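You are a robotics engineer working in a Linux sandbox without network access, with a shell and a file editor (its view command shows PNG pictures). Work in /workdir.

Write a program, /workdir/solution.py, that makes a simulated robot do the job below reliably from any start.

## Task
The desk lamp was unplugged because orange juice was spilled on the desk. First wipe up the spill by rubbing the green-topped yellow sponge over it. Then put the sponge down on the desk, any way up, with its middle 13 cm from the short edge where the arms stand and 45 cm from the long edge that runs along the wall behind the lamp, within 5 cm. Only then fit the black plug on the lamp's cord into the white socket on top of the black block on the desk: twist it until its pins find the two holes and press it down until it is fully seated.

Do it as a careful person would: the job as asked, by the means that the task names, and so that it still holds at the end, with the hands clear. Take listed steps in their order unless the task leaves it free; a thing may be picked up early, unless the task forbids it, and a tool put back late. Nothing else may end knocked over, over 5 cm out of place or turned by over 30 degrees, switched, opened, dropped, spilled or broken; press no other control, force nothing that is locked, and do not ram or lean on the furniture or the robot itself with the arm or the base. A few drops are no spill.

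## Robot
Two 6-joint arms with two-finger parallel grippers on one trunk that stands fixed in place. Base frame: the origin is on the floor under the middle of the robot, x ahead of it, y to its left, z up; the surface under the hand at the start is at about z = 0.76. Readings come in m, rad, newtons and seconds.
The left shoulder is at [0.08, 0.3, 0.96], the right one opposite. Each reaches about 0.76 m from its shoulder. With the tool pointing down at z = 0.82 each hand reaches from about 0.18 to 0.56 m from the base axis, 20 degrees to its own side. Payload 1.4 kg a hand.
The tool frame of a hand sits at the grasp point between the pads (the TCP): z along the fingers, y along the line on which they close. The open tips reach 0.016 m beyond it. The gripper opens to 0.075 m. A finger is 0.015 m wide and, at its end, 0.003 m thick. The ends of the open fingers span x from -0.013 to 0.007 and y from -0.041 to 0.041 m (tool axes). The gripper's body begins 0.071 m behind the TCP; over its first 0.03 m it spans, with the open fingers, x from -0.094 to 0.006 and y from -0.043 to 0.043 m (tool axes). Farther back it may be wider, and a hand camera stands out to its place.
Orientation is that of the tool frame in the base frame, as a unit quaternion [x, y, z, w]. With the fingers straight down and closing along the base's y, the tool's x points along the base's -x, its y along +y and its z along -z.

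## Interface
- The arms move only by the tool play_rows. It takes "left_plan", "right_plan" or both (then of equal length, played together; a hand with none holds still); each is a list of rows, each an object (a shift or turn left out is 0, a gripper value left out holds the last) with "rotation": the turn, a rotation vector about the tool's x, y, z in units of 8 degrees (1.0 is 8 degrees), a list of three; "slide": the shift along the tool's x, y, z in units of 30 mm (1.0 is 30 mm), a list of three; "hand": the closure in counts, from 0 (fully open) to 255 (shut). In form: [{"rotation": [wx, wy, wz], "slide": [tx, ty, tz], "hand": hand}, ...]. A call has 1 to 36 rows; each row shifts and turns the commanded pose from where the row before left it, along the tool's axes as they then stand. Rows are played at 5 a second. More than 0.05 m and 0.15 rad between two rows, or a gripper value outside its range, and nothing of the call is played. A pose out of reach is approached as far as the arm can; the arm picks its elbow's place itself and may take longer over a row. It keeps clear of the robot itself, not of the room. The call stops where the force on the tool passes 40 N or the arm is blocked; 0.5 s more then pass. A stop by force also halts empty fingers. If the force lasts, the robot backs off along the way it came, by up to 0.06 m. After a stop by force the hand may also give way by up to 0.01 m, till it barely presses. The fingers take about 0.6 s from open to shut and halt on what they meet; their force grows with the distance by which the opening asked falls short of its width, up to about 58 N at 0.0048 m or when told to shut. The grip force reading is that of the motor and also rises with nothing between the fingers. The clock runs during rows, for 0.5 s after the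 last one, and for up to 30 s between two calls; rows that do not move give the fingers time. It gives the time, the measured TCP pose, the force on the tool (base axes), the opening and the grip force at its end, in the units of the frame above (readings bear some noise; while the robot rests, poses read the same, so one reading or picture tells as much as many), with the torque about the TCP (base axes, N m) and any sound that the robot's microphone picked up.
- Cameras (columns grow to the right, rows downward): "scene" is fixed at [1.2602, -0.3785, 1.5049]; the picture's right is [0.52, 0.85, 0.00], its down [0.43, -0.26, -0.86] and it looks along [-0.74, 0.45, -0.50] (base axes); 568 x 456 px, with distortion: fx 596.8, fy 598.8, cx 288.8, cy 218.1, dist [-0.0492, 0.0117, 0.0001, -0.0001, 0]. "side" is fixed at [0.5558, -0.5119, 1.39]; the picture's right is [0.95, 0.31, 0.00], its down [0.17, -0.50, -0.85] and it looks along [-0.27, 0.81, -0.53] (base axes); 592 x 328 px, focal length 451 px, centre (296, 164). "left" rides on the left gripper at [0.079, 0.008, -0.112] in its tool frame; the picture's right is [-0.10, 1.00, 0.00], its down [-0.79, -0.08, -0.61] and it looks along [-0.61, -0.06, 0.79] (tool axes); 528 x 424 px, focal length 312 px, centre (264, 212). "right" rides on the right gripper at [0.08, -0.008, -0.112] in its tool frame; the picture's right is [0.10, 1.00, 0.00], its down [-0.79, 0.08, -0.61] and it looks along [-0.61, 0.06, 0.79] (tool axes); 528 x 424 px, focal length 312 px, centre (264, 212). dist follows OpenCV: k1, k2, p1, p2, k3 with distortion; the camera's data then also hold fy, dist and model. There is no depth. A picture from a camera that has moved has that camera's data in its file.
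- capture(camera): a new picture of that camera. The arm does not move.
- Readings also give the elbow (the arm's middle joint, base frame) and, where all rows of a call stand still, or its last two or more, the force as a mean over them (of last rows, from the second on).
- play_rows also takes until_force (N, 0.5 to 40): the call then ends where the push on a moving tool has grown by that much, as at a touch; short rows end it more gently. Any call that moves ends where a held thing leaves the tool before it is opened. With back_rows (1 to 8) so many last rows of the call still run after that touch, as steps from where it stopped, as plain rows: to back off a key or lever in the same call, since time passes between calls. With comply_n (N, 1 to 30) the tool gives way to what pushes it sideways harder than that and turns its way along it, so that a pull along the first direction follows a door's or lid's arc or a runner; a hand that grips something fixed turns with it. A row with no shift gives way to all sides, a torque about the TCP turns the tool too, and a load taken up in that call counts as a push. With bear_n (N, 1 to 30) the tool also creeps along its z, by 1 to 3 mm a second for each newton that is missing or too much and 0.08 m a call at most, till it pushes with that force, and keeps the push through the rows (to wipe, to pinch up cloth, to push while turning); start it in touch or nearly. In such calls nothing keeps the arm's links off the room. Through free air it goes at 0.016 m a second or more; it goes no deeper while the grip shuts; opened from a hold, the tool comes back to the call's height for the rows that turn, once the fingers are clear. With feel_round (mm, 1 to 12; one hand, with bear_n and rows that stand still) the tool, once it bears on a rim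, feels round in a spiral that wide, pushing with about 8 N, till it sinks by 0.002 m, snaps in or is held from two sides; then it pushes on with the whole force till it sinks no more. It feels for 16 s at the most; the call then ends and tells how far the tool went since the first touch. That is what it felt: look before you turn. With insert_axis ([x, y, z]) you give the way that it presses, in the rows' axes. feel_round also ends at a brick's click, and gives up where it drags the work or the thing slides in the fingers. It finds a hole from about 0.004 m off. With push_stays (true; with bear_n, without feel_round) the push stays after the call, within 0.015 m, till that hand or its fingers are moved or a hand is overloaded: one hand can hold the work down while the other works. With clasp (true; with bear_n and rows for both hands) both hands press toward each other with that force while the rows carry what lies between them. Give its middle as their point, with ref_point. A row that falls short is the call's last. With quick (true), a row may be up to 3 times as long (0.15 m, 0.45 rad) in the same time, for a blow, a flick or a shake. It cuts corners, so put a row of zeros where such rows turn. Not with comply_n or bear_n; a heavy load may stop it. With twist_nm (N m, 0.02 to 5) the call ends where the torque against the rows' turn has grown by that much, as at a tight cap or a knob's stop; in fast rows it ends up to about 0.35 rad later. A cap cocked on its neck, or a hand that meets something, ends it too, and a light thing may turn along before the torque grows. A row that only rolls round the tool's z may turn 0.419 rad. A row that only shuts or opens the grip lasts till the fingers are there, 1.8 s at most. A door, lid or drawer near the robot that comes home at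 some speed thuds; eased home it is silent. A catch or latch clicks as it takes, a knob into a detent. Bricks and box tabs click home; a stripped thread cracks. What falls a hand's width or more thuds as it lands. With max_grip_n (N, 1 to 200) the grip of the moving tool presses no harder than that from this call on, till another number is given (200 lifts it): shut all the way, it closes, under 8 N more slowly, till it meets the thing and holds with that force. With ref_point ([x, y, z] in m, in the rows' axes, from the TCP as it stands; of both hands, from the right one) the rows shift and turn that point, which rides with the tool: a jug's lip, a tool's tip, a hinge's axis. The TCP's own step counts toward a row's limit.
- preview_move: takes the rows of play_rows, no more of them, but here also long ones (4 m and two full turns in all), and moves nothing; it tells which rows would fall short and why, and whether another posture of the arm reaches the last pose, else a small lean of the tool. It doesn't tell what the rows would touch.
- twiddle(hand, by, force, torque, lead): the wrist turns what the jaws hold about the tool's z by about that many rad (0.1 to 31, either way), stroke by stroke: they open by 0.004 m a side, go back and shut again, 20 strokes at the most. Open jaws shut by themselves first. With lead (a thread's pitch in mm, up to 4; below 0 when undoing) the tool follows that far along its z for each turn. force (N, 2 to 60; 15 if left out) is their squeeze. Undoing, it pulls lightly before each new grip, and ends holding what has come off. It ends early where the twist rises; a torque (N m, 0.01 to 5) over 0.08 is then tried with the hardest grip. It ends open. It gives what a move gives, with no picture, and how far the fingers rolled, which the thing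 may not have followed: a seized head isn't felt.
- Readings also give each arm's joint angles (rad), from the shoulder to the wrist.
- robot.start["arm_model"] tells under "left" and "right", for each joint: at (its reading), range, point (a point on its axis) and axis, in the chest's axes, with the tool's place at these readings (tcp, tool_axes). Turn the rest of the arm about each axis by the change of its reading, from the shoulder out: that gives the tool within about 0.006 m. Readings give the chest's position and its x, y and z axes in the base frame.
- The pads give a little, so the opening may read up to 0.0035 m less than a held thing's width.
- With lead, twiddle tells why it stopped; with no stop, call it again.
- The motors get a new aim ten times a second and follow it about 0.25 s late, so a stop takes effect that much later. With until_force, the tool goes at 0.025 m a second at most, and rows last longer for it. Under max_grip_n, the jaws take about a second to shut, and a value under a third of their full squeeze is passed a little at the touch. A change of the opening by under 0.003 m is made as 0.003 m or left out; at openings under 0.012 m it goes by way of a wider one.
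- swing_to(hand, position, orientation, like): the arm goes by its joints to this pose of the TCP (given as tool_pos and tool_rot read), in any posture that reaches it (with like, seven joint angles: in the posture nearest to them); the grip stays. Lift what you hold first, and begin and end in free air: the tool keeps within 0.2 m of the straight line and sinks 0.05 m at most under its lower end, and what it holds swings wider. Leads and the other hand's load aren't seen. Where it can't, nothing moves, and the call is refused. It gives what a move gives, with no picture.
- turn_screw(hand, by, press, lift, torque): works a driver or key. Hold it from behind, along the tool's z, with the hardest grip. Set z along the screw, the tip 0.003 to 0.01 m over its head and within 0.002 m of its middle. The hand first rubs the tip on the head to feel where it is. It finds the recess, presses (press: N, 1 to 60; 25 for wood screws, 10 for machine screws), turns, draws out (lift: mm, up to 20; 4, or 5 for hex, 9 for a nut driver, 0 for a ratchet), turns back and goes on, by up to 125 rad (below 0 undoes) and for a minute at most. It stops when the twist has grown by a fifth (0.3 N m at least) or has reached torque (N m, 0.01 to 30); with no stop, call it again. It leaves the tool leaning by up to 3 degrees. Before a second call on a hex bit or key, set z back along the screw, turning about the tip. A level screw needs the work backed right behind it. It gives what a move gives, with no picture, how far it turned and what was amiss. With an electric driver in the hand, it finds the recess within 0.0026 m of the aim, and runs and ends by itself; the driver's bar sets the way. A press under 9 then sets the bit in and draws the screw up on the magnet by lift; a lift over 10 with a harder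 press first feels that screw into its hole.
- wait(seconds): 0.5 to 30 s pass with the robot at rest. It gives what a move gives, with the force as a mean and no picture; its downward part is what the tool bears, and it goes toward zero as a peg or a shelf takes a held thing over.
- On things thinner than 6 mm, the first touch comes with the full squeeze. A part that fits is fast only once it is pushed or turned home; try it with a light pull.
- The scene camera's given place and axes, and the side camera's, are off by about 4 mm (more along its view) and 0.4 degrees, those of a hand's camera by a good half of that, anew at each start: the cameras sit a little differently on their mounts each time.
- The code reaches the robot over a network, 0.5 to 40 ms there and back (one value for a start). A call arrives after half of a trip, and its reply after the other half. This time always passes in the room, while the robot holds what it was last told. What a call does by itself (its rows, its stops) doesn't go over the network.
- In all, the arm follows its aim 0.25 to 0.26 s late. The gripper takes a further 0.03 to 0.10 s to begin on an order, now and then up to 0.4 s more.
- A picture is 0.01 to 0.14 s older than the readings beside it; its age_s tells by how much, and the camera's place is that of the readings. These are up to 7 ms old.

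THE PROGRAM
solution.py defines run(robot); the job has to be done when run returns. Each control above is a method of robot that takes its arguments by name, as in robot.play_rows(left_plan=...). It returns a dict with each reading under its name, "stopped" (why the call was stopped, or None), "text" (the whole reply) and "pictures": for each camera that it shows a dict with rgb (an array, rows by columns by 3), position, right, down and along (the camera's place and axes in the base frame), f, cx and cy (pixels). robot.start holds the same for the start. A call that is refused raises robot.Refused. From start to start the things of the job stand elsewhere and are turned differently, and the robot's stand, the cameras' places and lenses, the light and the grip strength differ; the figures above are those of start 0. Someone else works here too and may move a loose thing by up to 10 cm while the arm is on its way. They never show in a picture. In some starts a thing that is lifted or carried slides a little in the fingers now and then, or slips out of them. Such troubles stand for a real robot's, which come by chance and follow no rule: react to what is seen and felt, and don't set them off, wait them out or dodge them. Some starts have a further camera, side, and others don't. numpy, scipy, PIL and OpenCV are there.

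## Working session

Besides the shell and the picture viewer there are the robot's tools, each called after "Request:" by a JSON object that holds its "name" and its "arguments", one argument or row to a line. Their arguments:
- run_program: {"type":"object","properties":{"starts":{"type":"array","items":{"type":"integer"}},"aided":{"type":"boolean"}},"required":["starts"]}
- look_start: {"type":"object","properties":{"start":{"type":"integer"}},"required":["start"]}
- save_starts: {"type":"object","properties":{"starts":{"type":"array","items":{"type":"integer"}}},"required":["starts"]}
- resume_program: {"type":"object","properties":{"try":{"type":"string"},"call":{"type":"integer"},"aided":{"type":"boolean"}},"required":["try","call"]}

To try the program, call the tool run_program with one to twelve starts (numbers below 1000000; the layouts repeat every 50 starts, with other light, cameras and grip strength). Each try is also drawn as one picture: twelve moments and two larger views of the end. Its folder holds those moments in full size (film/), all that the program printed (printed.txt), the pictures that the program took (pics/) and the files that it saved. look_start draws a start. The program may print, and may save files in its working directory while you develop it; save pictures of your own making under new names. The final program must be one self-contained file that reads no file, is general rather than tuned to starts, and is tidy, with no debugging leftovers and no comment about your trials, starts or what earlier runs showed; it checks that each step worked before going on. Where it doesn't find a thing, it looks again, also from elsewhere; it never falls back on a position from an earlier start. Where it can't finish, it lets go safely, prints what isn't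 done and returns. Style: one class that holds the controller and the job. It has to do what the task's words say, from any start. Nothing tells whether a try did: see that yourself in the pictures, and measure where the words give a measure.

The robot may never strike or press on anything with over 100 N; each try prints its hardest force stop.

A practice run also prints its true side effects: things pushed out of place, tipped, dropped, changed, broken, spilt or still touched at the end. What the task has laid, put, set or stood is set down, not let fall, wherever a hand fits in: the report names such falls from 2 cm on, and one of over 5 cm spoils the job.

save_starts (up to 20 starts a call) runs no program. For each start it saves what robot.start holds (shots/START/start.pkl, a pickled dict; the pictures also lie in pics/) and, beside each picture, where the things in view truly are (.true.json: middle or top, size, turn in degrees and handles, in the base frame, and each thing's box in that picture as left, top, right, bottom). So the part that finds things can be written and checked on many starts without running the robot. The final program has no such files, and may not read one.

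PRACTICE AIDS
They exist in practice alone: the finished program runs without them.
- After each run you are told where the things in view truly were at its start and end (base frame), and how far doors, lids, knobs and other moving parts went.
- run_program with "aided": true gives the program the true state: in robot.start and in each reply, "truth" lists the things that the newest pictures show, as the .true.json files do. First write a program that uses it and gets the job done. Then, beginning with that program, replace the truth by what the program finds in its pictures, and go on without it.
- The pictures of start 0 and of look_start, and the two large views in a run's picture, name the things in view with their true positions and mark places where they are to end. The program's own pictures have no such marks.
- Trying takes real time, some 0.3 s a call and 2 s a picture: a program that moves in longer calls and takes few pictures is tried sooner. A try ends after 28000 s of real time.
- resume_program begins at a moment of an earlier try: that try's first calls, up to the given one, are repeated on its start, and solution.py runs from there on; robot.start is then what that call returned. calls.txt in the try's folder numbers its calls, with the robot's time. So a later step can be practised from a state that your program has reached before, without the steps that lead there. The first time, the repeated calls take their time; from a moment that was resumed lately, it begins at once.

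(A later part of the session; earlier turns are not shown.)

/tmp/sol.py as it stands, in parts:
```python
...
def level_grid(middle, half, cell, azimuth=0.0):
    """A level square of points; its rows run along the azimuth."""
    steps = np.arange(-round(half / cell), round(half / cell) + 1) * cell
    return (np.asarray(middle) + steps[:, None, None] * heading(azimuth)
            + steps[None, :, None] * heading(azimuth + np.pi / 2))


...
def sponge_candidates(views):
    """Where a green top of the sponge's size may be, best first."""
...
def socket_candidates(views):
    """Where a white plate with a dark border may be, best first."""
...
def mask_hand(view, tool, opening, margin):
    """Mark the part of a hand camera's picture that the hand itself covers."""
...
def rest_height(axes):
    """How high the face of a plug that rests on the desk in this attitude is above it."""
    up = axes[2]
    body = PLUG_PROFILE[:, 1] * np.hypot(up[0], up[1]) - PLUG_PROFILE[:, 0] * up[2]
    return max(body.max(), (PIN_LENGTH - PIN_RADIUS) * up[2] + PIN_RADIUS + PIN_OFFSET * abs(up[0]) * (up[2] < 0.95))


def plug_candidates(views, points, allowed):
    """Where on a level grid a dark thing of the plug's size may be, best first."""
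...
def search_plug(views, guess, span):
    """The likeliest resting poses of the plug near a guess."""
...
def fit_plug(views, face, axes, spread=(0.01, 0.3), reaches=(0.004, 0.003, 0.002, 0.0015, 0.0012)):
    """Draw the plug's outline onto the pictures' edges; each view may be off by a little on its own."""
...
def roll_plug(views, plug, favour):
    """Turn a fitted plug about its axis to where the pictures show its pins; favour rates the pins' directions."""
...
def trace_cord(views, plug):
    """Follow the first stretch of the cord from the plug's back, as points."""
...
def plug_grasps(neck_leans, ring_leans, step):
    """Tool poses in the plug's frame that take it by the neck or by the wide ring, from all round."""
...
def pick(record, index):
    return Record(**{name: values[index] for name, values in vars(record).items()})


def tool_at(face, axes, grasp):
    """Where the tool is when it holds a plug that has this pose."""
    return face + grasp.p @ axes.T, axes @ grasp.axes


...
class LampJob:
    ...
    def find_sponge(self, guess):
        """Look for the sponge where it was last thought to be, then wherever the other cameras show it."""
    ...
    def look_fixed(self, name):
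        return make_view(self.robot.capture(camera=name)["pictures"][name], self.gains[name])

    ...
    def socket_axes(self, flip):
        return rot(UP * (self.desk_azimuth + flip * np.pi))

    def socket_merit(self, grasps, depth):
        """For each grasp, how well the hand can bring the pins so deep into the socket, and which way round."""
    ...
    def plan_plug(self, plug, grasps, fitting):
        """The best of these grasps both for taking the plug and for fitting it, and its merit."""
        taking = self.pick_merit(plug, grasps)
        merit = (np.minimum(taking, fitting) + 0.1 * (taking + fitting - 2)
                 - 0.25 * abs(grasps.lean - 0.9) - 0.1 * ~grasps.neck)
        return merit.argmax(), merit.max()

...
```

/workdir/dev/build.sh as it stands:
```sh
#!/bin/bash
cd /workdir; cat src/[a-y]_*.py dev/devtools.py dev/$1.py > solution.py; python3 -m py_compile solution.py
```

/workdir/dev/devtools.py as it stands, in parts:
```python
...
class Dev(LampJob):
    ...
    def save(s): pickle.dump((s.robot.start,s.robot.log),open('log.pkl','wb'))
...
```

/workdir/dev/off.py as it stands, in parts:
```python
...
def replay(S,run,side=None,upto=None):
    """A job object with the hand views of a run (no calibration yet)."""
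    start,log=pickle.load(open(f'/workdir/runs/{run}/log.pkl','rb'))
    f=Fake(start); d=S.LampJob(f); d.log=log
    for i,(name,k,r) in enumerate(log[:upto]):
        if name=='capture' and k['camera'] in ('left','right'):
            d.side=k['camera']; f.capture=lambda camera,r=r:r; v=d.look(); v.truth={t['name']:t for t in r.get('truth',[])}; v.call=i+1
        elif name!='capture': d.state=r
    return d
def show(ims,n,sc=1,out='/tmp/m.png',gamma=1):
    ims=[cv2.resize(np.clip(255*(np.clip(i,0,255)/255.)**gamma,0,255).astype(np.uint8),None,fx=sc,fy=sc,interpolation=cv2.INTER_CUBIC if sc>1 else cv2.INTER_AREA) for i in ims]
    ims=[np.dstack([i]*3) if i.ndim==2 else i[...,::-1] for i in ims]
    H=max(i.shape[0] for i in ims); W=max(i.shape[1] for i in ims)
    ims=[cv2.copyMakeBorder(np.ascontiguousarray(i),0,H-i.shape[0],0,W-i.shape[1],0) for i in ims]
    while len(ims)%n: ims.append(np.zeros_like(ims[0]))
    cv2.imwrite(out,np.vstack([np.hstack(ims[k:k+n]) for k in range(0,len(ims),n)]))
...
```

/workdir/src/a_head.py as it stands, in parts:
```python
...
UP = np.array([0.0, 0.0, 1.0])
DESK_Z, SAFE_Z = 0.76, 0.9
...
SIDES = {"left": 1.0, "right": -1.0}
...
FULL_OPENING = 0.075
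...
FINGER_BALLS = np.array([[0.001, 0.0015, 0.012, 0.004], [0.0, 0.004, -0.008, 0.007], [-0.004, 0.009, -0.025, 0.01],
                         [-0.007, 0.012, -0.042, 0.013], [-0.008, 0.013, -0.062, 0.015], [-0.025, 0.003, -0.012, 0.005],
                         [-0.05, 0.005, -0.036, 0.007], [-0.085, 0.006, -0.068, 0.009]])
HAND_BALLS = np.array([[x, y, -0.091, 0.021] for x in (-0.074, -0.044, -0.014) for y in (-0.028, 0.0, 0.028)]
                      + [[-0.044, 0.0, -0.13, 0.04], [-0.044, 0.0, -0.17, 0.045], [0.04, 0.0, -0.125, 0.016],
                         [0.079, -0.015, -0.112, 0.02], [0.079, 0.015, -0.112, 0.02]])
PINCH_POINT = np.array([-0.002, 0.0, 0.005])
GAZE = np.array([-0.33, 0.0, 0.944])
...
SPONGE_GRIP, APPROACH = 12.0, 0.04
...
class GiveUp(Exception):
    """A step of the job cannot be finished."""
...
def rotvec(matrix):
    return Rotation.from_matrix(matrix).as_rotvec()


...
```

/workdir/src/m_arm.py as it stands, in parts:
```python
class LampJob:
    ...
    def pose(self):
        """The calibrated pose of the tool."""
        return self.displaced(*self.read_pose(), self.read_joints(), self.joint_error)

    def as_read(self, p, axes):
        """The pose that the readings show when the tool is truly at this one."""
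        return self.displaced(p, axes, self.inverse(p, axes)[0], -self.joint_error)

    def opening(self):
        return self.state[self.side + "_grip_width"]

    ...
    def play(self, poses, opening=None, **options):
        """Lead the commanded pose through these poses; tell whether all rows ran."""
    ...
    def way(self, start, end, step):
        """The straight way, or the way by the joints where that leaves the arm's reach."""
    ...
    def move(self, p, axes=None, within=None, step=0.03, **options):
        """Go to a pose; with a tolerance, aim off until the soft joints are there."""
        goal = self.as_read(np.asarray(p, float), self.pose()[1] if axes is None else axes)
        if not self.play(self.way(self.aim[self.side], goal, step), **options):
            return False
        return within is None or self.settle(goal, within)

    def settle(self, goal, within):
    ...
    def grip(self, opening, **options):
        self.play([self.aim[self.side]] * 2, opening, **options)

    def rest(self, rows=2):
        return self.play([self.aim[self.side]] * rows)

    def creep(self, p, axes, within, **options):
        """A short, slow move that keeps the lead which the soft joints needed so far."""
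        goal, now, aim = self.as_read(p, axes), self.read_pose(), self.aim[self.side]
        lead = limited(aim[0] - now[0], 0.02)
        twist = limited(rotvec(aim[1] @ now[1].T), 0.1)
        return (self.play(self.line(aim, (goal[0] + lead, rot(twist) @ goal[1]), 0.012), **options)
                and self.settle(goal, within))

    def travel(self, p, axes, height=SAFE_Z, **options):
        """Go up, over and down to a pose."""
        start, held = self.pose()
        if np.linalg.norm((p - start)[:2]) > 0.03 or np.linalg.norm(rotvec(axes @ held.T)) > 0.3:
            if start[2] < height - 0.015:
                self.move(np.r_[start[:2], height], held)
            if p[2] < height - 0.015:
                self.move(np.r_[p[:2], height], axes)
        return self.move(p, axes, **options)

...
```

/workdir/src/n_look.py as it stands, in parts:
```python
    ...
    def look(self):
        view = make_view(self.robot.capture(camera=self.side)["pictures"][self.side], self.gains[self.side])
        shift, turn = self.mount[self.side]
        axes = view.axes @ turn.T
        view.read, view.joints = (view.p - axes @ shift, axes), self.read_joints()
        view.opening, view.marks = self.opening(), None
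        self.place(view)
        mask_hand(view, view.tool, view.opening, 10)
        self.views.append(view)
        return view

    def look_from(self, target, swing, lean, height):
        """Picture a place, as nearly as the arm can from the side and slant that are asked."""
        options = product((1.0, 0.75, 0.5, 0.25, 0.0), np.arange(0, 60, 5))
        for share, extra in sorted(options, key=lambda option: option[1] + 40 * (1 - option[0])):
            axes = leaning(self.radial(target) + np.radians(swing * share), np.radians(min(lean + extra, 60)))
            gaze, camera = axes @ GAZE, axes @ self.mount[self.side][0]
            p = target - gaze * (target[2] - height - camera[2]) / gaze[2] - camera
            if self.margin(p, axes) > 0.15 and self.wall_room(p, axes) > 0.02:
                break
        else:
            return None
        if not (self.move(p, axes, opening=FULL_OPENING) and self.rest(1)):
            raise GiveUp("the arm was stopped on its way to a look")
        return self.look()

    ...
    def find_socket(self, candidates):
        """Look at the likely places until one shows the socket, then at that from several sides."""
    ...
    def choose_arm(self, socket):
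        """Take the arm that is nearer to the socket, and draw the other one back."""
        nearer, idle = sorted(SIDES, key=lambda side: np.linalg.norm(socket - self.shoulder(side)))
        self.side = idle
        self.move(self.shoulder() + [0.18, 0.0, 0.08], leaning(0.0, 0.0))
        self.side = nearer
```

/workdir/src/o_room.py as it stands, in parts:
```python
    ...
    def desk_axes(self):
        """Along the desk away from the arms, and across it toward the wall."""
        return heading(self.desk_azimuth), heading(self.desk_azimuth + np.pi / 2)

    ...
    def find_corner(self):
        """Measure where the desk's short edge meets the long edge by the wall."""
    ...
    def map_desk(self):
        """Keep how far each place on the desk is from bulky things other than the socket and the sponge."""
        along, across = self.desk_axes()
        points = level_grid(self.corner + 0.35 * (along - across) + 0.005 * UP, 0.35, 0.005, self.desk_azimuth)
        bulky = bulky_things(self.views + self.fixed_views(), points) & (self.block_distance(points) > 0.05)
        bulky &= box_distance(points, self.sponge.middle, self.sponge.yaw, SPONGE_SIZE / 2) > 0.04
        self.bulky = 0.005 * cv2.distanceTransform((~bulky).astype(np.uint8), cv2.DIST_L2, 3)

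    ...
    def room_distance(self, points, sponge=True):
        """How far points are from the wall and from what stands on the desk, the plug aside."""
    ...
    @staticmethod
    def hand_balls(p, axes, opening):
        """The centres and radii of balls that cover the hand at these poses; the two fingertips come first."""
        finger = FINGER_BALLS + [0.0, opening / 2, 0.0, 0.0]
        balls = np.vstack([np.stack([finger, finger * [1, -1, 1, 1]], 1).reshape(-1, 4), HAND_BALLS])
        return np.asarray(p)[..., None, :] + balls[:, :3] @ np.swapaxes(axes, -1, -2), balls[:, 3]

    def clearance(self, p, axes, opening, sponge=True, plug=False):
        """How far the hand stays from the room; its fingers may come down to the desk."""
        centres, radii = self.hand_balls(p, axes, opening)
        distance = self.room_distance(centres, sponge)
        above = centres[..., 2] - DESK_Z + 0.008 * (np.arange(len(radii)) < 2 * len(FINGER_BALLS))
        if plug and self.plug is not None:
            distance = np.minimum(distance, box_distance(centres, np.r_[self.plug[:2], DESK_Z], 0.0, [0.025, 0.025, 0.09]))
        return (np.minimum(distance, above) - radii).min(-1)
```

```bash
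cd /workdir && python3 - <<'E'
s=open('src/m_arm.py').read()
a=s.index('    def travel(')
s=s[:a]+'''    def travel(self, p, axes, height=SAFE_Z, load=None, within=None, step=0.03, **options):
        """Go up, over and down to a pose, as low as this height and the things on the desk allow."""
        start, held = self.pose()
        near = np.linalg.norm((p - start)[:2]) < 0.02 and np.linalg.norm(rotvec(axes @ held.T)) < 0.2
        for rise in np.arange(0.0, 0.1, 0.015):
            over = [(np.r_[end[:2], max(end[2], height + rise)], turn) for end, turn in ((start, held), (p, axes))]
            if near or self.bulky is None:
                break
            room = self.clearance(*map(np.array, zip(over[0], *self.way(*over, 0.02))), self.opening(),
                                  sponge=load is not SPONGE_BALLS, plug=load is not PLUG_BALLS, load=load)
            if room.min() > 0.012:
                break
        corners = [self.aim[self.side]] + [self.as_read(*pose) for pose in over * (not near) + [(p, axes)]]
        poses = [pose for a, b in zip(corners, corners[1:]) for pose in self.way(a, b, step)]
        return self.play(poses, **options) and (within is None or self.settle(corners[-1], within))

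    def let_go(self, opening=FULL_OPENING):
        """Stop pressing, open the fingers, draw them back, and rise."""
        p, axes = self.pose()
        self.move(p, axes)
        self.grip(opening)
        back = p - APPROACH * axes[:, 2]
        self.move(back, axes, step=0.015)
        self.move(np.r_[back[:2], max(back[2], SAFE_Z)], axes)
'''
s=s.replace("from = ","from = ")
open('src/m_arm.py','w').write(s)
s=open('src/o_room.py').read()
s=s.replace('''    def hand_balls(p, axes, opening):
        """The centres and radii of balls that cover the hand at these poses; the two fingertips come first."""
        finger = FINGER_BALLS + [0.0, opening / 2, 0.0, 0.0]
        balls = np.vstack([np.stack([finger, finger * [1, -1, 1, 1]], 1).reshape(-1, 4), HAND_BALLS])
''','''    def hand_balls(p, axes, opening, load):
        """The centres and radii of balls that cover the fingers, what they hold, and the hand at these poses."""
        finger = FINGER_BALLS + [0.0, opening / 2, 0.0, 0.0]
        balls = np.vstack([finger, finger * [1, -1, 1, 1]] + [load] * (load is not None) + [HAND_BALLS])
''').replace("sponge=True, plug=False):","sponge=True, plug=False, load=None):").replace("self.hand_balls(p, axes, opening)","self.hand_balls(p, axes, opening, load)")
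open('src/o_room.py','w').write(s)
s=open('src/a_head.py').read()
s=s.replace("PINCH_POINT =","SPONGE_BALLS, PLUG_BALLS = np.array([[0.0, 0.0, 0.005, 0.03]]), np.array([[0.0, 0.0, 0.005, 0.05]])\nPINCH_POINT =")
open('src/a_head.py','w').write(s)
s=open('src/n_look.py').read()
s=s.replace('''        if not (self.move(p, axes, opening=FULL_OPENING) and self.rest(1)):''','''        if not (self.travel(p, axes, opening=FULL_OPENING) and self.rest(1)):''')
s=s.replace("mask_hand(view, view.tool, view.opening, 10)","mask_hand(view, view.tool, view.opening, 4)")
open('src/n_look.py','w').write(s)
E
cat > src/r_plug.py <<'E'

    # --------------------------------------------------------- finding the plug

    def measure_plug(self, guess):
        """Picture a place from several sides and fit the plug that rests there; None if there is none."""
        views = []
        for swing, lean, height in ((-40, 20, 0.92), (40, 20, 0.92), (0, 45, 0.9), (-35, 50, 0.89), (35, 50, 0.89)):
            views += filter(None, [self.look_from(guess, swing, lean, height)])
            if len(views) < 2:
                continue
            points = level_grid([guess[0], guess[1], DESK_Z], 0.05, 0.003)
            guess = plug_candidates(views, points, self.room_distance(points + 0.02 * UP) > 0.01)[0][0]
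            plug = max((fit_plug(views, *pose) for pose in search_plug(views, guess, 0.015)), key=lambda fit: fit.match)
            roll_plug(views, plug, lambda pins: -abs(pins[:, 2]))
            resting = abs(plug.face[2] - DESK_Z - rest_height(plug.axes)) < 0.008
            if len(views) >= 3 and (plug.match < 0.4 or plug.match > 0.55 and plug.sure > 0.4 and resting):
                break
        if len(views) < 2 or plug.match < 0.47:
            return None
        plug.cord = trace_cord(views, plug)
        return plug

    def find_plug(self):
        along, across = self.desk_axes()
        points = level_grid(self.corner + 0.3 * (along - across), 0.29, 0.004, self.desk_azimuth)
        allowed = (self.room_distance(points + 0.02 * UP) > 0.012) & (np.linalg.norm(points - self.socket, axis=-1) < 0.36)
        for swing in (0, 35, -35):
            views = [self.look_from(self.socket - 0.05 * along - 0.14 * across, swing, 0, 0.99)]
            views = [*filter(None, views)] + [self.look_fixed(name) for name in self.first_views if name not in SIDES]
            for guess, _ in plug_candidates(views, points, allowed)[:2]:
                plug = self.measure_plug(guess)
                if plug:
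                    self.plug = plug.face
                    return plug
        raise GiveUp("the plug was not found")

    def refit_plug(self, plug, span):
        """The plug's pose by one more picture from close by, or None if it is no longer there."""
        view = self.look()
        shifts = [np.zeros(3)] + [span * sign * view.axes[:, k] for k in (0, 1) for sign in (-1, 1)]
        fit = max((fit_plug([view], plug.face + shift, plug.axes, (0.002, 0.03)) for shift in shifts), key=lambda fit: fit.match)
        return Record(face=fit.face, axes=fit.axes, cord=plug.cord, match=fit.match) if fit.match > 0.35 else None

    def take_plug(self, plug, grasp):
        """Close the fingers on the plug; give its pose in the tool's frame, or None."""
        p, axes = tool_at(plug.face, plug.axes, grasp)
        self.travel(p - APPROACH * axes[:, 2], axes, opening=grasp.opening, within=0.003)
        for back, span in ((0.018, 0.003), (0.0, 0.002), (0.0, 0.001), (0.0, 0.001)):
            plug = self.refit_plug(plug, span)
            if plug is None:
                break
            p, axes = tool_at(plug.face, plug.axes, grasp)
            if np.linalg.norm(p - self.pose()[0]) < 0.0015:
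                break
            if not self.creep(p - back * axes[:, 2], axes, 0.001 + back / 10):
                plug = None
                break
        if plug is not None:
            self.grip(0.0, max_grip_n=200)
            if abs(self.opening() - grasp.width) < 0.005:
                return Record(face=-grasp.p @ grasp.axes, axes=grasp.axes.T, opening=self.opening())
        self.let_go(grasp.opening)
        return None

    @staticmethod
    def carrying(hold, face, axes):
        """Where the tool has to be for the plug that it holds to have this pose."""
        tool = axes @ hold.axes.T
        return face - tool @ hold.face, tool
E
cat > dev/e12.py <<'E'
def prep(d):
    V=list(d.first_views.values()); sp=sponge_candidates(V)[0][0]
    C=[c for c,_ in socket_candidates(V) if np.linalg.norm(c-sp)<0.45]
    d.choose_arm(C[0]); d.find_socket(C); d.find_sponge(sp); d.find_corner(); d.map_desk()
def run(robot):
    d=Dev(robot)
    try:
        prep(d); plug=d.find_plug(); print('plug',plug.face.round(4),plug.match,plug.sure,len(plug.faces))
        G=plug_grasps(range(25,86,5),range(25,71,5),5); fit,flip=d.socket_merit(G,0.008); i,m=d.plan_plug(plug,G,fit); g=pick(G,i); print('plan',m,g.neck,np.degrees(g.lean))
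        hold=d.take_plug(plug,g); d.show('took'); d.robot.log.append(('note',{'hold':vars(hold),'flip':flip[i]},d.state))
        A=d.socket_axes(flip[i]); p,R=d.carrying(hold,d.socket+0.034*UP,A)
        d.travel(p,R,height=p[2],load=PLUG_BALLS,step=0.02,within=0.002); d.look(); d.show('hover')
        d.creep(p-0.009*UP,R,0.001); d.look(); d.show('low')
        d.creep(p-0.02*UP,R,0.1); d.look(); d.show('down')
    finally: d.save()
E
sed -i "s/        elif name!='capture': d.state=r/        elif name=='note': d.notes=getattr(d,'notes',[])+[(len(d.views),k)]\n        elif name!='capture': d.state=r/" dev/off.py
bash dev/build.sh e12
```

```text
(no output)
```

Request:
{"name": "run_program", "arguments": {
  "starts": [5,4,39],
  "aided": true
}}

```text
start 5: the program ran to its end; ended at 67 s after 64 calls; force stops 0; side effects: sponge was laid on the spill, not wiped over it; picture: runs/024_start5/film.png
truly, at the start (base frame, m): sponge middle [0.38, 0.21, 0.776]; desk middle [1.185, -0.23, 0.38], turned 0.0 degrees; lamp plug middle [0.604, 0.177, 0.789], turned 103.0 degrees; desk socket middle [0.58, 0.33, 0.794], turned 0.0 degrees; coin middle [0.515, -0.19, 0.761], turned 50.0 degrees; coin middle [0.48, -0.235, 0.761], turned 150.0 degrees; magnifying glass middle [0.4, -0.31, 0.769], turned 12.0 degrees; coin middle [0.565, -0.175, 0.761], turned 100.0 degrees; coin middle [0.55, -0.23, 0.761], turned 0.0 degrees; note checker middle [0.68, 0.02, 0.804], turned 0.0 degrees
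truly, at the end (base frame, m): sponge middle [0.38, 0.21, 0.776]; desk middle [1.185, -0.23, 0.38], turned 0.0 degrees; lamp plug middle [0.605, 0.161, 0.789], turned 119.0 degrees; desk socket middle [0.58, 0.33, 0.794], turned 0.0 degrees; lamp cord middle [0.715, 0.254, 0.79]; eraser middle [0.7, 0.185, 0.766], turned 25.0 degrees; desk lamp switch middle [0.88, 0.319, 0.785], turned to 12.0 degrees (shut -12.0, open 12.0); note checker middle [0.68, 0.02, 0.804], turned 0.0 degrees; magnifying glass middle [0.4, -0.31, 0.769], turned 12.0 degrees; socket block cord middle [0.58, 0.416, 0.538]; note checker switch middle [0.75, 0.036, 0.851], turned to -12.0 degrees (shut -12.0, open 12.0); coin middle [0.48, -0.235, 0.761], turned 150.0 degrees; coin middle [0.515, -0.19, 0.761], turned 50.0 degrees; ruler middle [0.5, -0.405, 0.761], turned 1.0 degrees; coin middle [0.55, -0.23, 0.761], turned 0.0 degrees; coin middle [0.565, -0.175, 0.761], turned 100.0 degrees
truly, parts that move: note checker switch turns from -12 (shut) to 12 (open) degrees: -12 at the start, -12 to -12 on the way, -12 at the end; desk lamp switch turns from -12 (shut) to 12 (open) degrees: 12 at the start, 12 to 12 on the way, 12 at the end
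plug [0.6042 0.1828 0.7775] 0.77034396 0.3994124502151304 5
plan 0.9269517529002118 True 50.0
took t 60.1 p [0.6002 0.1809 0.8157] az 54 lean 51 F [3.8, -2.0, 0.3] w 0.0241 59.9   ([0.604, 0.177, 0.79], 103.0, 1)
hover t 62.1 p [0.5946 0.2065 0.8681] az 39 lean 51 F [0.0, 0.3, 0.4] w 0.0 40.7 stopped in row 6 (left hand): the held thing left the tool; the commanded pose is now the   ([0.605, 0.161, 0.789], 119.0, 4)
low t 65.8 p [0.5744 0.3404 0.8653] az -39 lean 50 F [-4.8, -2.1, 0.3] w 0.0 40.9   ([0.605, 0.161, 0.789], 119.0, 4)
down t 66.6 p [0.5757 0.3411 0.8587] az -39 lean 50 F [-0.7, 0.0, 3.1] w 0.0 41.0   ([0.605, 0.161, 0.789], 119.0, 4)

start 4: the program crashed; ended at 52 s after 51 calls; force stops 0; side effects: sponge was laid on the spill, not wiped over it; picture: runs/024_start4/film.png
truly, at the start (base frame, m): sponge middle [0.518, 0.158, 0.776]; desk middle [1.335, -0.28, 0.38], turned 0.0 degrees; lamp plug middle [0.687, 0.076, 0.789], turned 134.0 degrees; desk socket middle [0.73, 0.28, 0.794], turned 0.0 degrees
truly, at the end (base frame, m): sponge middle [0.518, 0.158, 0.776]; desk middle [1.335, -0.28, 0.38], turned 0.0 degrees; lamp plug middle [0.688, 0.031, 0.786], turned 142.0 degrees; desk socket middle [0.73, 0.28, 0.794], turned 0.0 degrees; lamp cord middle [0.824, 0.191, 0.781]; note checker middle [0.83, -0.03, 0.804], turned 0.0 degrees; eraser middle [0.85, 0.135, 0.766], turned 25.0 degrees; note checker switch middle [0.9, -0.014, 0.851], turned to -12.0 degrees (shut -12.0, open 12.0); coin middle [0.715, -0.225, 0.761], turned 100.0 degrees; coin middle [0.665, -0.24, 0.761], turned 50.0 degrees; coin middle [0.7, -0.28, 0.761], turned 0.0 degrees; coin middle [0.63, -0.285, 0.761], turned 150.0 degrees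; desk lamp switch middle [1.03, 0.269, 0.785], turned to 12.0 degrees (shut -12.0, open 12.0); magnifying glass middle [0.55, -0.36, 0.769], turned 12.0 degrees; socket block cord middle [0.73, 0.366, 0.538]
truly, parts that move: note checker switch turns from -12 (shut) to 12 (open) degrees: -12 at the start, -12 to -12 on the way, -12 at the end; desk lamp switch turns from -12 (shut) to 12 (open) degrees: 12 at the start, 12 to 12 on the way, 12 at the end
plug [0.689  0.0749 0.778 ] 0.7681997 0.5033521656821294 3
plan 0.11222938744818667 True 50.0
took t 51.6 p [0.6529 0.1107 0.8888] az -44 lean 51 F [6.5, -2.3, -2.6] w 0.042 0.1   ([0.688, 0.031, 0.786], 142.0, 30)
Traceback (most recent call last):
  File "solution.py", line 1302, in run
    hold=d.take_plug(plug,g); d.show('took'); d.robot.log.append(('note',{'hold':vars(hold),'flip':flip[i]},d.state))
                                                                                 ~~~~^^^^^^
TypeError: vars() argument must have __dict__ attribute

start 39: the program ran to its end; ended at 77 s after 80 calls; force stops 0; side effects: lamp plug is still touched; sponge was laid on the spill, not wiped over it; picture: runs/024_start39/film.png
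truly, at the start (base frame, m): sponge middle [0.319, 0.251, 0.776]; desk middle [1.135, -0.18, 0.38], turned 0.0 degrees; lamp plug middle [0.468, 0.261, 0.778], turned 0.0 degrees; desk socket middle [0.53, 0.38, 0.794], turned 0.0 degrees; magnifying glass middle [0.35, -0.26, 0.769], turned 12.0 degrees; ruler middle [0.45, -0.355, 0.761], turned 1.0 degrees; coin middle [0.43, -0.185, 0.761], turned 150.0 degrees; coin middle [0.5, -0.18, 0.761], turned 0.0 degrees; coin middle [0.465, -0.14, 0.761], turned 50.0 degrees; coin middle [0.515, -0.125, 0.761], turned 100.0 degrees; calculator middle [0.65, -0.22, 0.77], turned -8.0 degrees; highlighter middle [0.76, -0.27, 0.769], turned 75.0 degrees; lamp cord middle [0.63, 0.295, 0.77]
truly, at the end (base frame, m): sponge middle [0.319, 0.251, 0.776]; desk middle [1.135, -0.18, 0.38], turned 0.0 degrees; lamp plug middle [0.537, 0.377, 0.835], turned -3.0 degrees; desk socket middle [0.53, 0.38, 0.794], turned 0.0 degrees; lamp cord middle [0.651, 0.356, 0.806]; eraser middle [0.65, 0.235, 0.766], turned 25.0 degrees; magnifying glass middle [0.35, -0.26, 0.769], turned 12.0 degrees; desk lamp switch middle [0.83, 0.369, 0.785], turned to 12.0 degrees (shut -12.0, open 12.0); note checker middle [0.63, 0.07, 0.804], turned 0.0 degrees; socket block cord middle [0.53, 0.466, 0.538]; ruler middle [0.45, -0.355, 0.761], turned 1.0 degrees; coin middle [0.43, -0.185, 0.761], turned 150.0 degrees; note checker switch middle [0.7, 0.086, 0.851], turned to -12.0 degrees (shut -12.0, open 12.0); coin middle [0.465, -0.14, 0.761], turned 50.0 degrees; coin middle [0.5, -0.18, 0.761], turned 0.0 degrees; coin middle [0.515, -0.125, 0.761], turned 100.0 degrees
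truly, parts that move: note checker switch turns from -12 (shut) to 12 (open) degrees: -12 at the start, -12 to -12 on the way, -12 at the end; desk lamp switch turns from -12 (shut) to 12 (open) degrees: 12 at the start, 12 to 12 on the way, 12 at the end
plug [0.4684 0.2703 0.776 ] 0.8049558 0.8187065290592934 3
plan 0.884305279283352 True 50.0
took t 66.5 p [0.4664 0.234  0.7869] az -89 lean 43 F [1.6, -2.0, 11.2] w 0.0238 56.7   ([0.471, 0.261, 0.778], -1.0, 90)
hover t 72.0 p [0.5277 0.3842 0.8737] az -60 lean 50 F [-6.1, -3.9, -0.4] w 0.0238 57.0   ([0.534, 0.376, 0.845], -3.0, 2)
low t 76.5 p [0.5272 0.384  0.8666] az -60 lean 50 F [-3.6, -3.0, -0.8] w 0.0238 57.4   ([0.533, 0.375, 0.838], -3.0, 2)
down t 77.2 p [0.5306 0.3857 0.863 ] az -60 lean 50 F [-0.8, 0.0, 2.8] w 0.0238 57.0   ([0.537, 0.377, 0.835], -3.0, 3)
```

```bash
cd /workdir && wc -l src/* dev/*.py && cat src/a_head.py src/b_view.py
```

```text
   91 src/a_head.py
  156 src/b_view.py
  119 src/c_socket.py
  109 src/d_desk.py
  216 src/e_plug.py
  199 src/m_arm.py
  110 src/n_look.py
   64 src/o_room.py
   84 src/p_sponge.py
   54 src/q_plan.py
   69 src/r_plug.py
   41 dev/base.py
   21 dev/devtools.py
   27 dev/e1.py
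   14 dev/e10.py
   19 dev/e11.py
   15 dev/e12.py
   21 dev/e2.py
   14 dev/e3.py
   11 dev/e4.py
   20 dev/e5.py
   21 dev/e6.py
   22 dev/e7.py
   10 dev/e8.py
   17 dev/e9.py
   36 dev/kin.py
   13 dev/mont.py
   61 dev/off.py
   12 dev/sheet.py
   40 dev/study.py
   21 dev/vis0.py
 1727 total
"""Wipe up the spill, put the sponge away, and plug the desk lamp in."""

from itertools import combinations, product
from types import SimpleNamespace as Record

import cv2
import numpy as np
from scipy.ndimage import gaussian_filter1d, maximum_filter1d
from scipy.optimize import least_squares
from scipy.spatial.transform import Rotation

UP = np.array([0.0, 0.0, 1.0])
DESK_Z, SAFE_Z = 0.76, 0.9
GOAL_FROM_SHORT_EDGE, GOAL_FROM_LONG_EDGE = 0.13, 0.45

# The arm: link lengths, and the grasp point as seen from the wrist's yaw axis.
SHOULDER_OUT, UPPER_ARM, FOREARM, FOREARM_KINK, WRIST_LINK = 0.02, 0.264, 0.2522, 0.2402, 0.074
WRIST_TO_TCP = np.array([0.044, 0.0, 0.1663])
SIDES = {"left": 1.0, "right": -1.0}
JOINTS = [0, 1, 3, 4, 5, 6]
JOINT_STIFFNESS = np.array([80.0, 80.0, 80.0, 10.0, 10.0, 10.0])

# The hand, in tool axes: the corners of a finger, with y counted outward from its pad.
FULL_OPENING = 0.075
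FINGER = np.array([[0.006, 0.0, 0.016], [-0.004, 0.0, 0.016], [0.006, 0.003, 0.016], [-0.004, 0.003, 0.016],
                   [-0.094, 0.0, -0.071], [-0.094, 0.012, -0.071], [0.006, 0.0, -0.071],
                   [0.006, 0.023, -0.04], [0.006, 0.027, -0.062]])
FINGERTIPS = np.array([[0.0055, 0.04, 0.0155], [0.0055, -0.04, 0.0155]])
# Balls (x, y, z, radius) that cover a finger, and the rest of the hand with its camera.
FINGER_BALLS = np.array([[0.001, 0.0015, 0.012, 0.004], [0.0, 0.004, -0.008, 0.007], [-0.004, 0.009, -0.025, 0.01],
                         [-0.007, 0.012, -0.042, 0.013], [-0.008, 0.013, -0.062, 0.015], [-0.025, 0.003, -0.012, 0.005],
                         [-0.05, 0.005, -0.036, 0.007], [-0.085, 0.006, -0.068, 0.009]])
HAND_BALLS = np.array([[x, y, -0.091, 0.021] for x in (-0.074, -0.044, -0.014) for y in (-0.028, 0.0, 0.028)]
                      + [[-0.044, 0.0, -0.13, 0.04], [-0.044, 0.0, -0.17, 0.045], [0.04, 0.0, -0.125, 0.016],
                         [0.079, -0.015, -0.112, 0.02], [0.079, 0.015, -0.112, 0.02]])
SPONGE_BALLS, PLUG_BALLS = np.array([[0.0, 0.0, 0.005, 0.03]]), np.array([[0.0, 0.0, 0.005, 0.05]])
PINCH_POINT = np.array([-0.002, 0.0, 0.005])
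GAZE = np.array([-0.33, 0.0, 0.944])

# The things of the job, as made.
SPONGE_GRIP, APPROACH = 12.0, 0.04
WOOD_CHROMA = np.array([0.39, -0.48])
SPONGE_SIZE, SPONGE_ROUNDING = np.array([0.09, 0.06, 0.031]), 0.005
SOCKET_Z, SOCKET_RING, BLOCK_HALF = DESK_Z + 0.045, 0.025, 0.053
PLATE_HALF, PLATE_ROUNDING = 0.0425, 0.0035
WALL_BEHIND_SOCKET, BULKY_HEIGHT = 0.165, 0.092
# The plug's outline: distance from its face toward the cord, and radius.
PLUG_PROFILE = np.array([[0, 0], [0, 18], [12, 18], [21, 12.6], [35.5, 11.3], [39, 8.5], [40, 4.5], [40.1, 0]]) / 1000
PLUG_MIDDLE = 0.016
PIN_OFFSET, PIN_LENGTH, PIN_RADIUS = 0.0095, 0.019, 0.0023


class GiveUp(Exception):
    """A step of the job cannot be finished."""


def unit(v):
    v = np.asarray(v, float)
    return v / np.maximum(np.linalg.norm(v, axis=-1, keepdims=True), 1e-12)


def limited(v, length):
    return v * min(1.0, length / max(np.linalg.norm(v), 1e-12))


def rot(vector):
    return cv2.Rodrigues(np.asarray(vector, float))[0]


def rotvec(matrix):
    return Rotation.from_matrix(matrix).as_rotvec()


def heading(azimuth):
    return np.stack([np.cos(azimuth), np.sin(azimuth), np.zeros_like(azimuth, float)], -1)


def azimuth_of(v):
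    return np.arctan2(v[..., 1], v[..., 0])


def wrap(angle, period=2 * np.pi):
    return (angle + period / 2) % period - period / 2


def leaning(azimuth, lean):
    """Tool axes with the fingers leaning from straight down toward an azimuth."""
    azimuth, lean = np.broadcast_arrays(np.asarray(azimuth, float), lean)
    z = heading(azimuth) * np.sin(lean)[..., None] - UP * np.cos(lean)[..., None]
    y = heading(azimuth + np.pi / 2)
    return np.stack([np.cross(y, z), y, z], -1)


# -------------------------------------------------------------------- pictures

def chroma(rgb):
    """The logarithms of red and of blue over green."""
    return np.log((rgb[..., ::2] + 3) / (rgb[..., 1:2] + 3))


def white_balance(picture):
    """Gains that take a camera's colour cast out, judged by the wood that it shows."""
    pixels = np.asarray(picture["rgb"], np.float32)[::3, ::3].reshape(-1, 3)
    tints = chroma(pixels[(pixels[:, 1] > 60) & (pixels.max(1) < 245)])
    if len(tints) < 200:
        return np.ones(3, np.float32)
    warm = np.argsort(tints[:, 0] - tints[:, 1])[int(0.6 * len(tints)):int(0.9 * len(tints))]
    cast = np.clip(np.median(tints[warm], 0) - WOOD_CHROMA, -0.35, 0.35)
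    red, blue = cast - np.clip(cast, -0.04, 0.04)
    return np.exp([-red, 0.0, -blue]).astype(np.float32)


def make_view(picture, gains):
    rgb = np.asarray(picture["rgb"], np.float32) * gains
    axes = Rotation.from_matrix(np.c_[picture["right"], picture["down"], picture["along"]]).as_matrix()
    return Record(rgb=rgb, p=np.array(picture["position"], float), axes=axes,
                  focal=np.array([picture["f"], picture.get("fy", picture["f"])]),
                  centre=np.array([picture["cx"], picture["cy"]]) - 0.5,
                  lens=picture.get("dist", (0.0, 0.0)), clear=np.ones(rgb.shape[:2], np.float32))


def project(view, points):
    local = (np.asarray(points) - view.p) @ view.axes
    flat = local[..., :2] / np.maximum(local[..., 2:], 1e-3)
    square = np.minimum((flat * flat).sum(-1, keepdims=True), 1.0)
    return flat * (1 + square * (view.lens[0] + square * view.lens[1])) * view.focal + view.centre


def ray(view, pixels):
    flat = (np.asarray(pixels, float) - view.centre) / view.focal
    return unit(np.concatenate([flat, np.ones_like(flat[..., :1])], -1)) @ view.axes.T


def on_plane(view, pixels, z):
    way = ray(view, pixels)
    return view.p + way * (z - view.p[2]) / np.minimum(way[..., 2:], -1e-3)


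def sample(image, pixels):
    """The image's values at these places; zero outside it."""
    flat = np.clip(pixels, -1e4, 1e4).astype(np.float32).reshape(-1, 2)
    padded = np.vstack([flat, np.zeros((512 - len(flat) % 512, 2), np.float32)]).reshape(-1, 512, 2)
    values = cv2.remap(image, padded, None, cv2.INTER_LINEAR)
    return values.reshape((-1,) + image.shape[2:])[:len(flat)].reshape(pixels.shape[:-1] + image.shape[2:])


def level_grid(middle, half, cell, azimuth=0.0):
    """A level square of points; its rows run along the azimuth."""
    steps = np.arange(-round(half / cell), round(half / cell) + 1) * cell
    return (np.asarray(middle) + steps[:, None, None] * heading(azimuth)
            + steps[None, :, None] * heading(azimuth + np.pi / 2))


def seen_at(view, points):
    """The colours that a view shows at these points, and where it shows them at all."""
    pixels = project(view, points)
    return sample(view.rgb, pixels), sample(view.clear, pixels) > 0.99


def blur(image, sigma):
    return cv2.GaussianBlur(np.asarray(image, np.float32), (0, 0), sigma)


def ramp(x, low, high):
    return np.clip((x - low) / (high - low), 0.0, 1.0).astype(np.float32)


def ring_kernel(inner, outer):
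    steps = np.arange(-int(outer), int(outer) + 1)
    radius = np.hypot(steps[:, None], steps[None, :])
    kernel = ((radius >= inner) & (radius <= outer)).astype(np.float32)
    return kernel / kernel.sum()


def mean_within(total, weight, inner, outer, prior):
    """Weighted means over a ring round each cell; they tend to a prior where little was seen."""
    kernel = ring_kernel(inner, outer)
    return (cv2.filter2D(total, -1, kernel) + 0.15 * prior) / (cv2.filter2D(weight, -1, kernel) + 0.15)


def peaks(score, count, apart):
    """The cells of the highest separate peaks, best first."""
    score, found = score.astype(np.float32), []
    for _ in range(count):
        cell = np.unravel_index(score.argmax(), score.shape)
        found.append((cell, float(score[cell])))
        cv2.circle(score, (int(cell[1]), int(cell[0])), apart, -9.0, -1)
    return found


def greenness(rgb):
    return ramp((rgb[..., 1] + 4) / (np.maximum(rgb[..., 0], rgb[..., 2]) + 6), 1.02, 1.14)


def yellowness(rgb):
    return ramp((rgb[..., 1] + 3) / (rgb[..., 0] + 6), 0.7, 0.78) * ramp((rgb[..., 1] + 3) / (rgb[..., 2] + 6), 1.7, 2.1)


def whiteness(rgb):
    return ramp(rgb.min(-1) / (rgb.max(-1) + 4), 0.62, 0.75) * ramp(rgb.mean(-1), 90, 150)


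def gather(views, points, measure):
    """The sum of a measure of colour over the views, and how many of them show each point."""
    total, weight = np.zeros((2,) + points.shape[:-1], np.float32)
    for view in views:
        rgb, seen = seen_at(view, points)
        total += measure(rgb) * seen
        weight += seen
    return total, weight


def sponge_candidates(views):
    """Where a green top of the sponge's size may be, best first."""
    cell = 0.004
    points = level_grid([0.55, 0.0, DESK_Z + SPONGE_SIZE[2]], 0.6, cell)
    green, weight = gather(views, points, greenness)
    yellow, _ = gather(views, points, yellowness)
    score = (mean_within(green, weight, 0, 0.03 / cell, 0) - mean_within(green, weight, 0.055 / cell, 0.075 / cell, 0.3)
             + np.minimum(3 * mean_within(yellow, weight, 0.025 / cell, 0.06 / cell, 0), 0.3))
    return [(points[at], value) for at, value in peaks(score, 3, 15)]


def socket_candidates(views):
    """Where a white plate with a dark border may be, best first."""
    cell = 0.004
    points = level_grid([0.55, 0.0, SOCKET_Z], 0.6, cell)
    white, weight = gather(views, points, whiteness)
    dark, _ = gather(views, points, lambda rgb: ramp(rgb.max(-1), 90, 50))
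    score = (mean_within(white, weight, 0, 0.036 / cell, 0) - mean_within(white, weight, 0.06 / cell, 0.08 / cell, 0.2)
             + np.minimum(mean_within(dark, weight, 0.048 / cell, 0.06 / cell, 0), 0.3))
    return [(points[at], value) for at, value in peaks(score, 4, 15)]


def finger_corners(opening):
    corners = FINGER + [0.0, opening / 2, 0.0]
    return corners, corners * [1, -1, 1]


def mask_hand(view, tool, opening, margin):
    """Mark the part of a hand camera's picture that the hand itself covers."""
    covered = np.zeros(view.rgb.shape[:2], np.uint8)
    rail = np.array([[x, y, z] for x in (-0.094, 0.006) for y in (-0.07, 0.07) for z in (-0.06, -0.09)])
    for corners in finger_corners(opening) + (rail,):
        outline = cv2.convexHull(np.rint(project(view, tool[0] + corners @ tool[1].T)).astype(np.int32))
        cv2.fillConvexPoly(covered, outline, 1)
    view.clear = 1.0 - cv2.dilate(covered, np.ones((2 * margin + 1,) * 2, np.uint8)).astype(np.float32)
```

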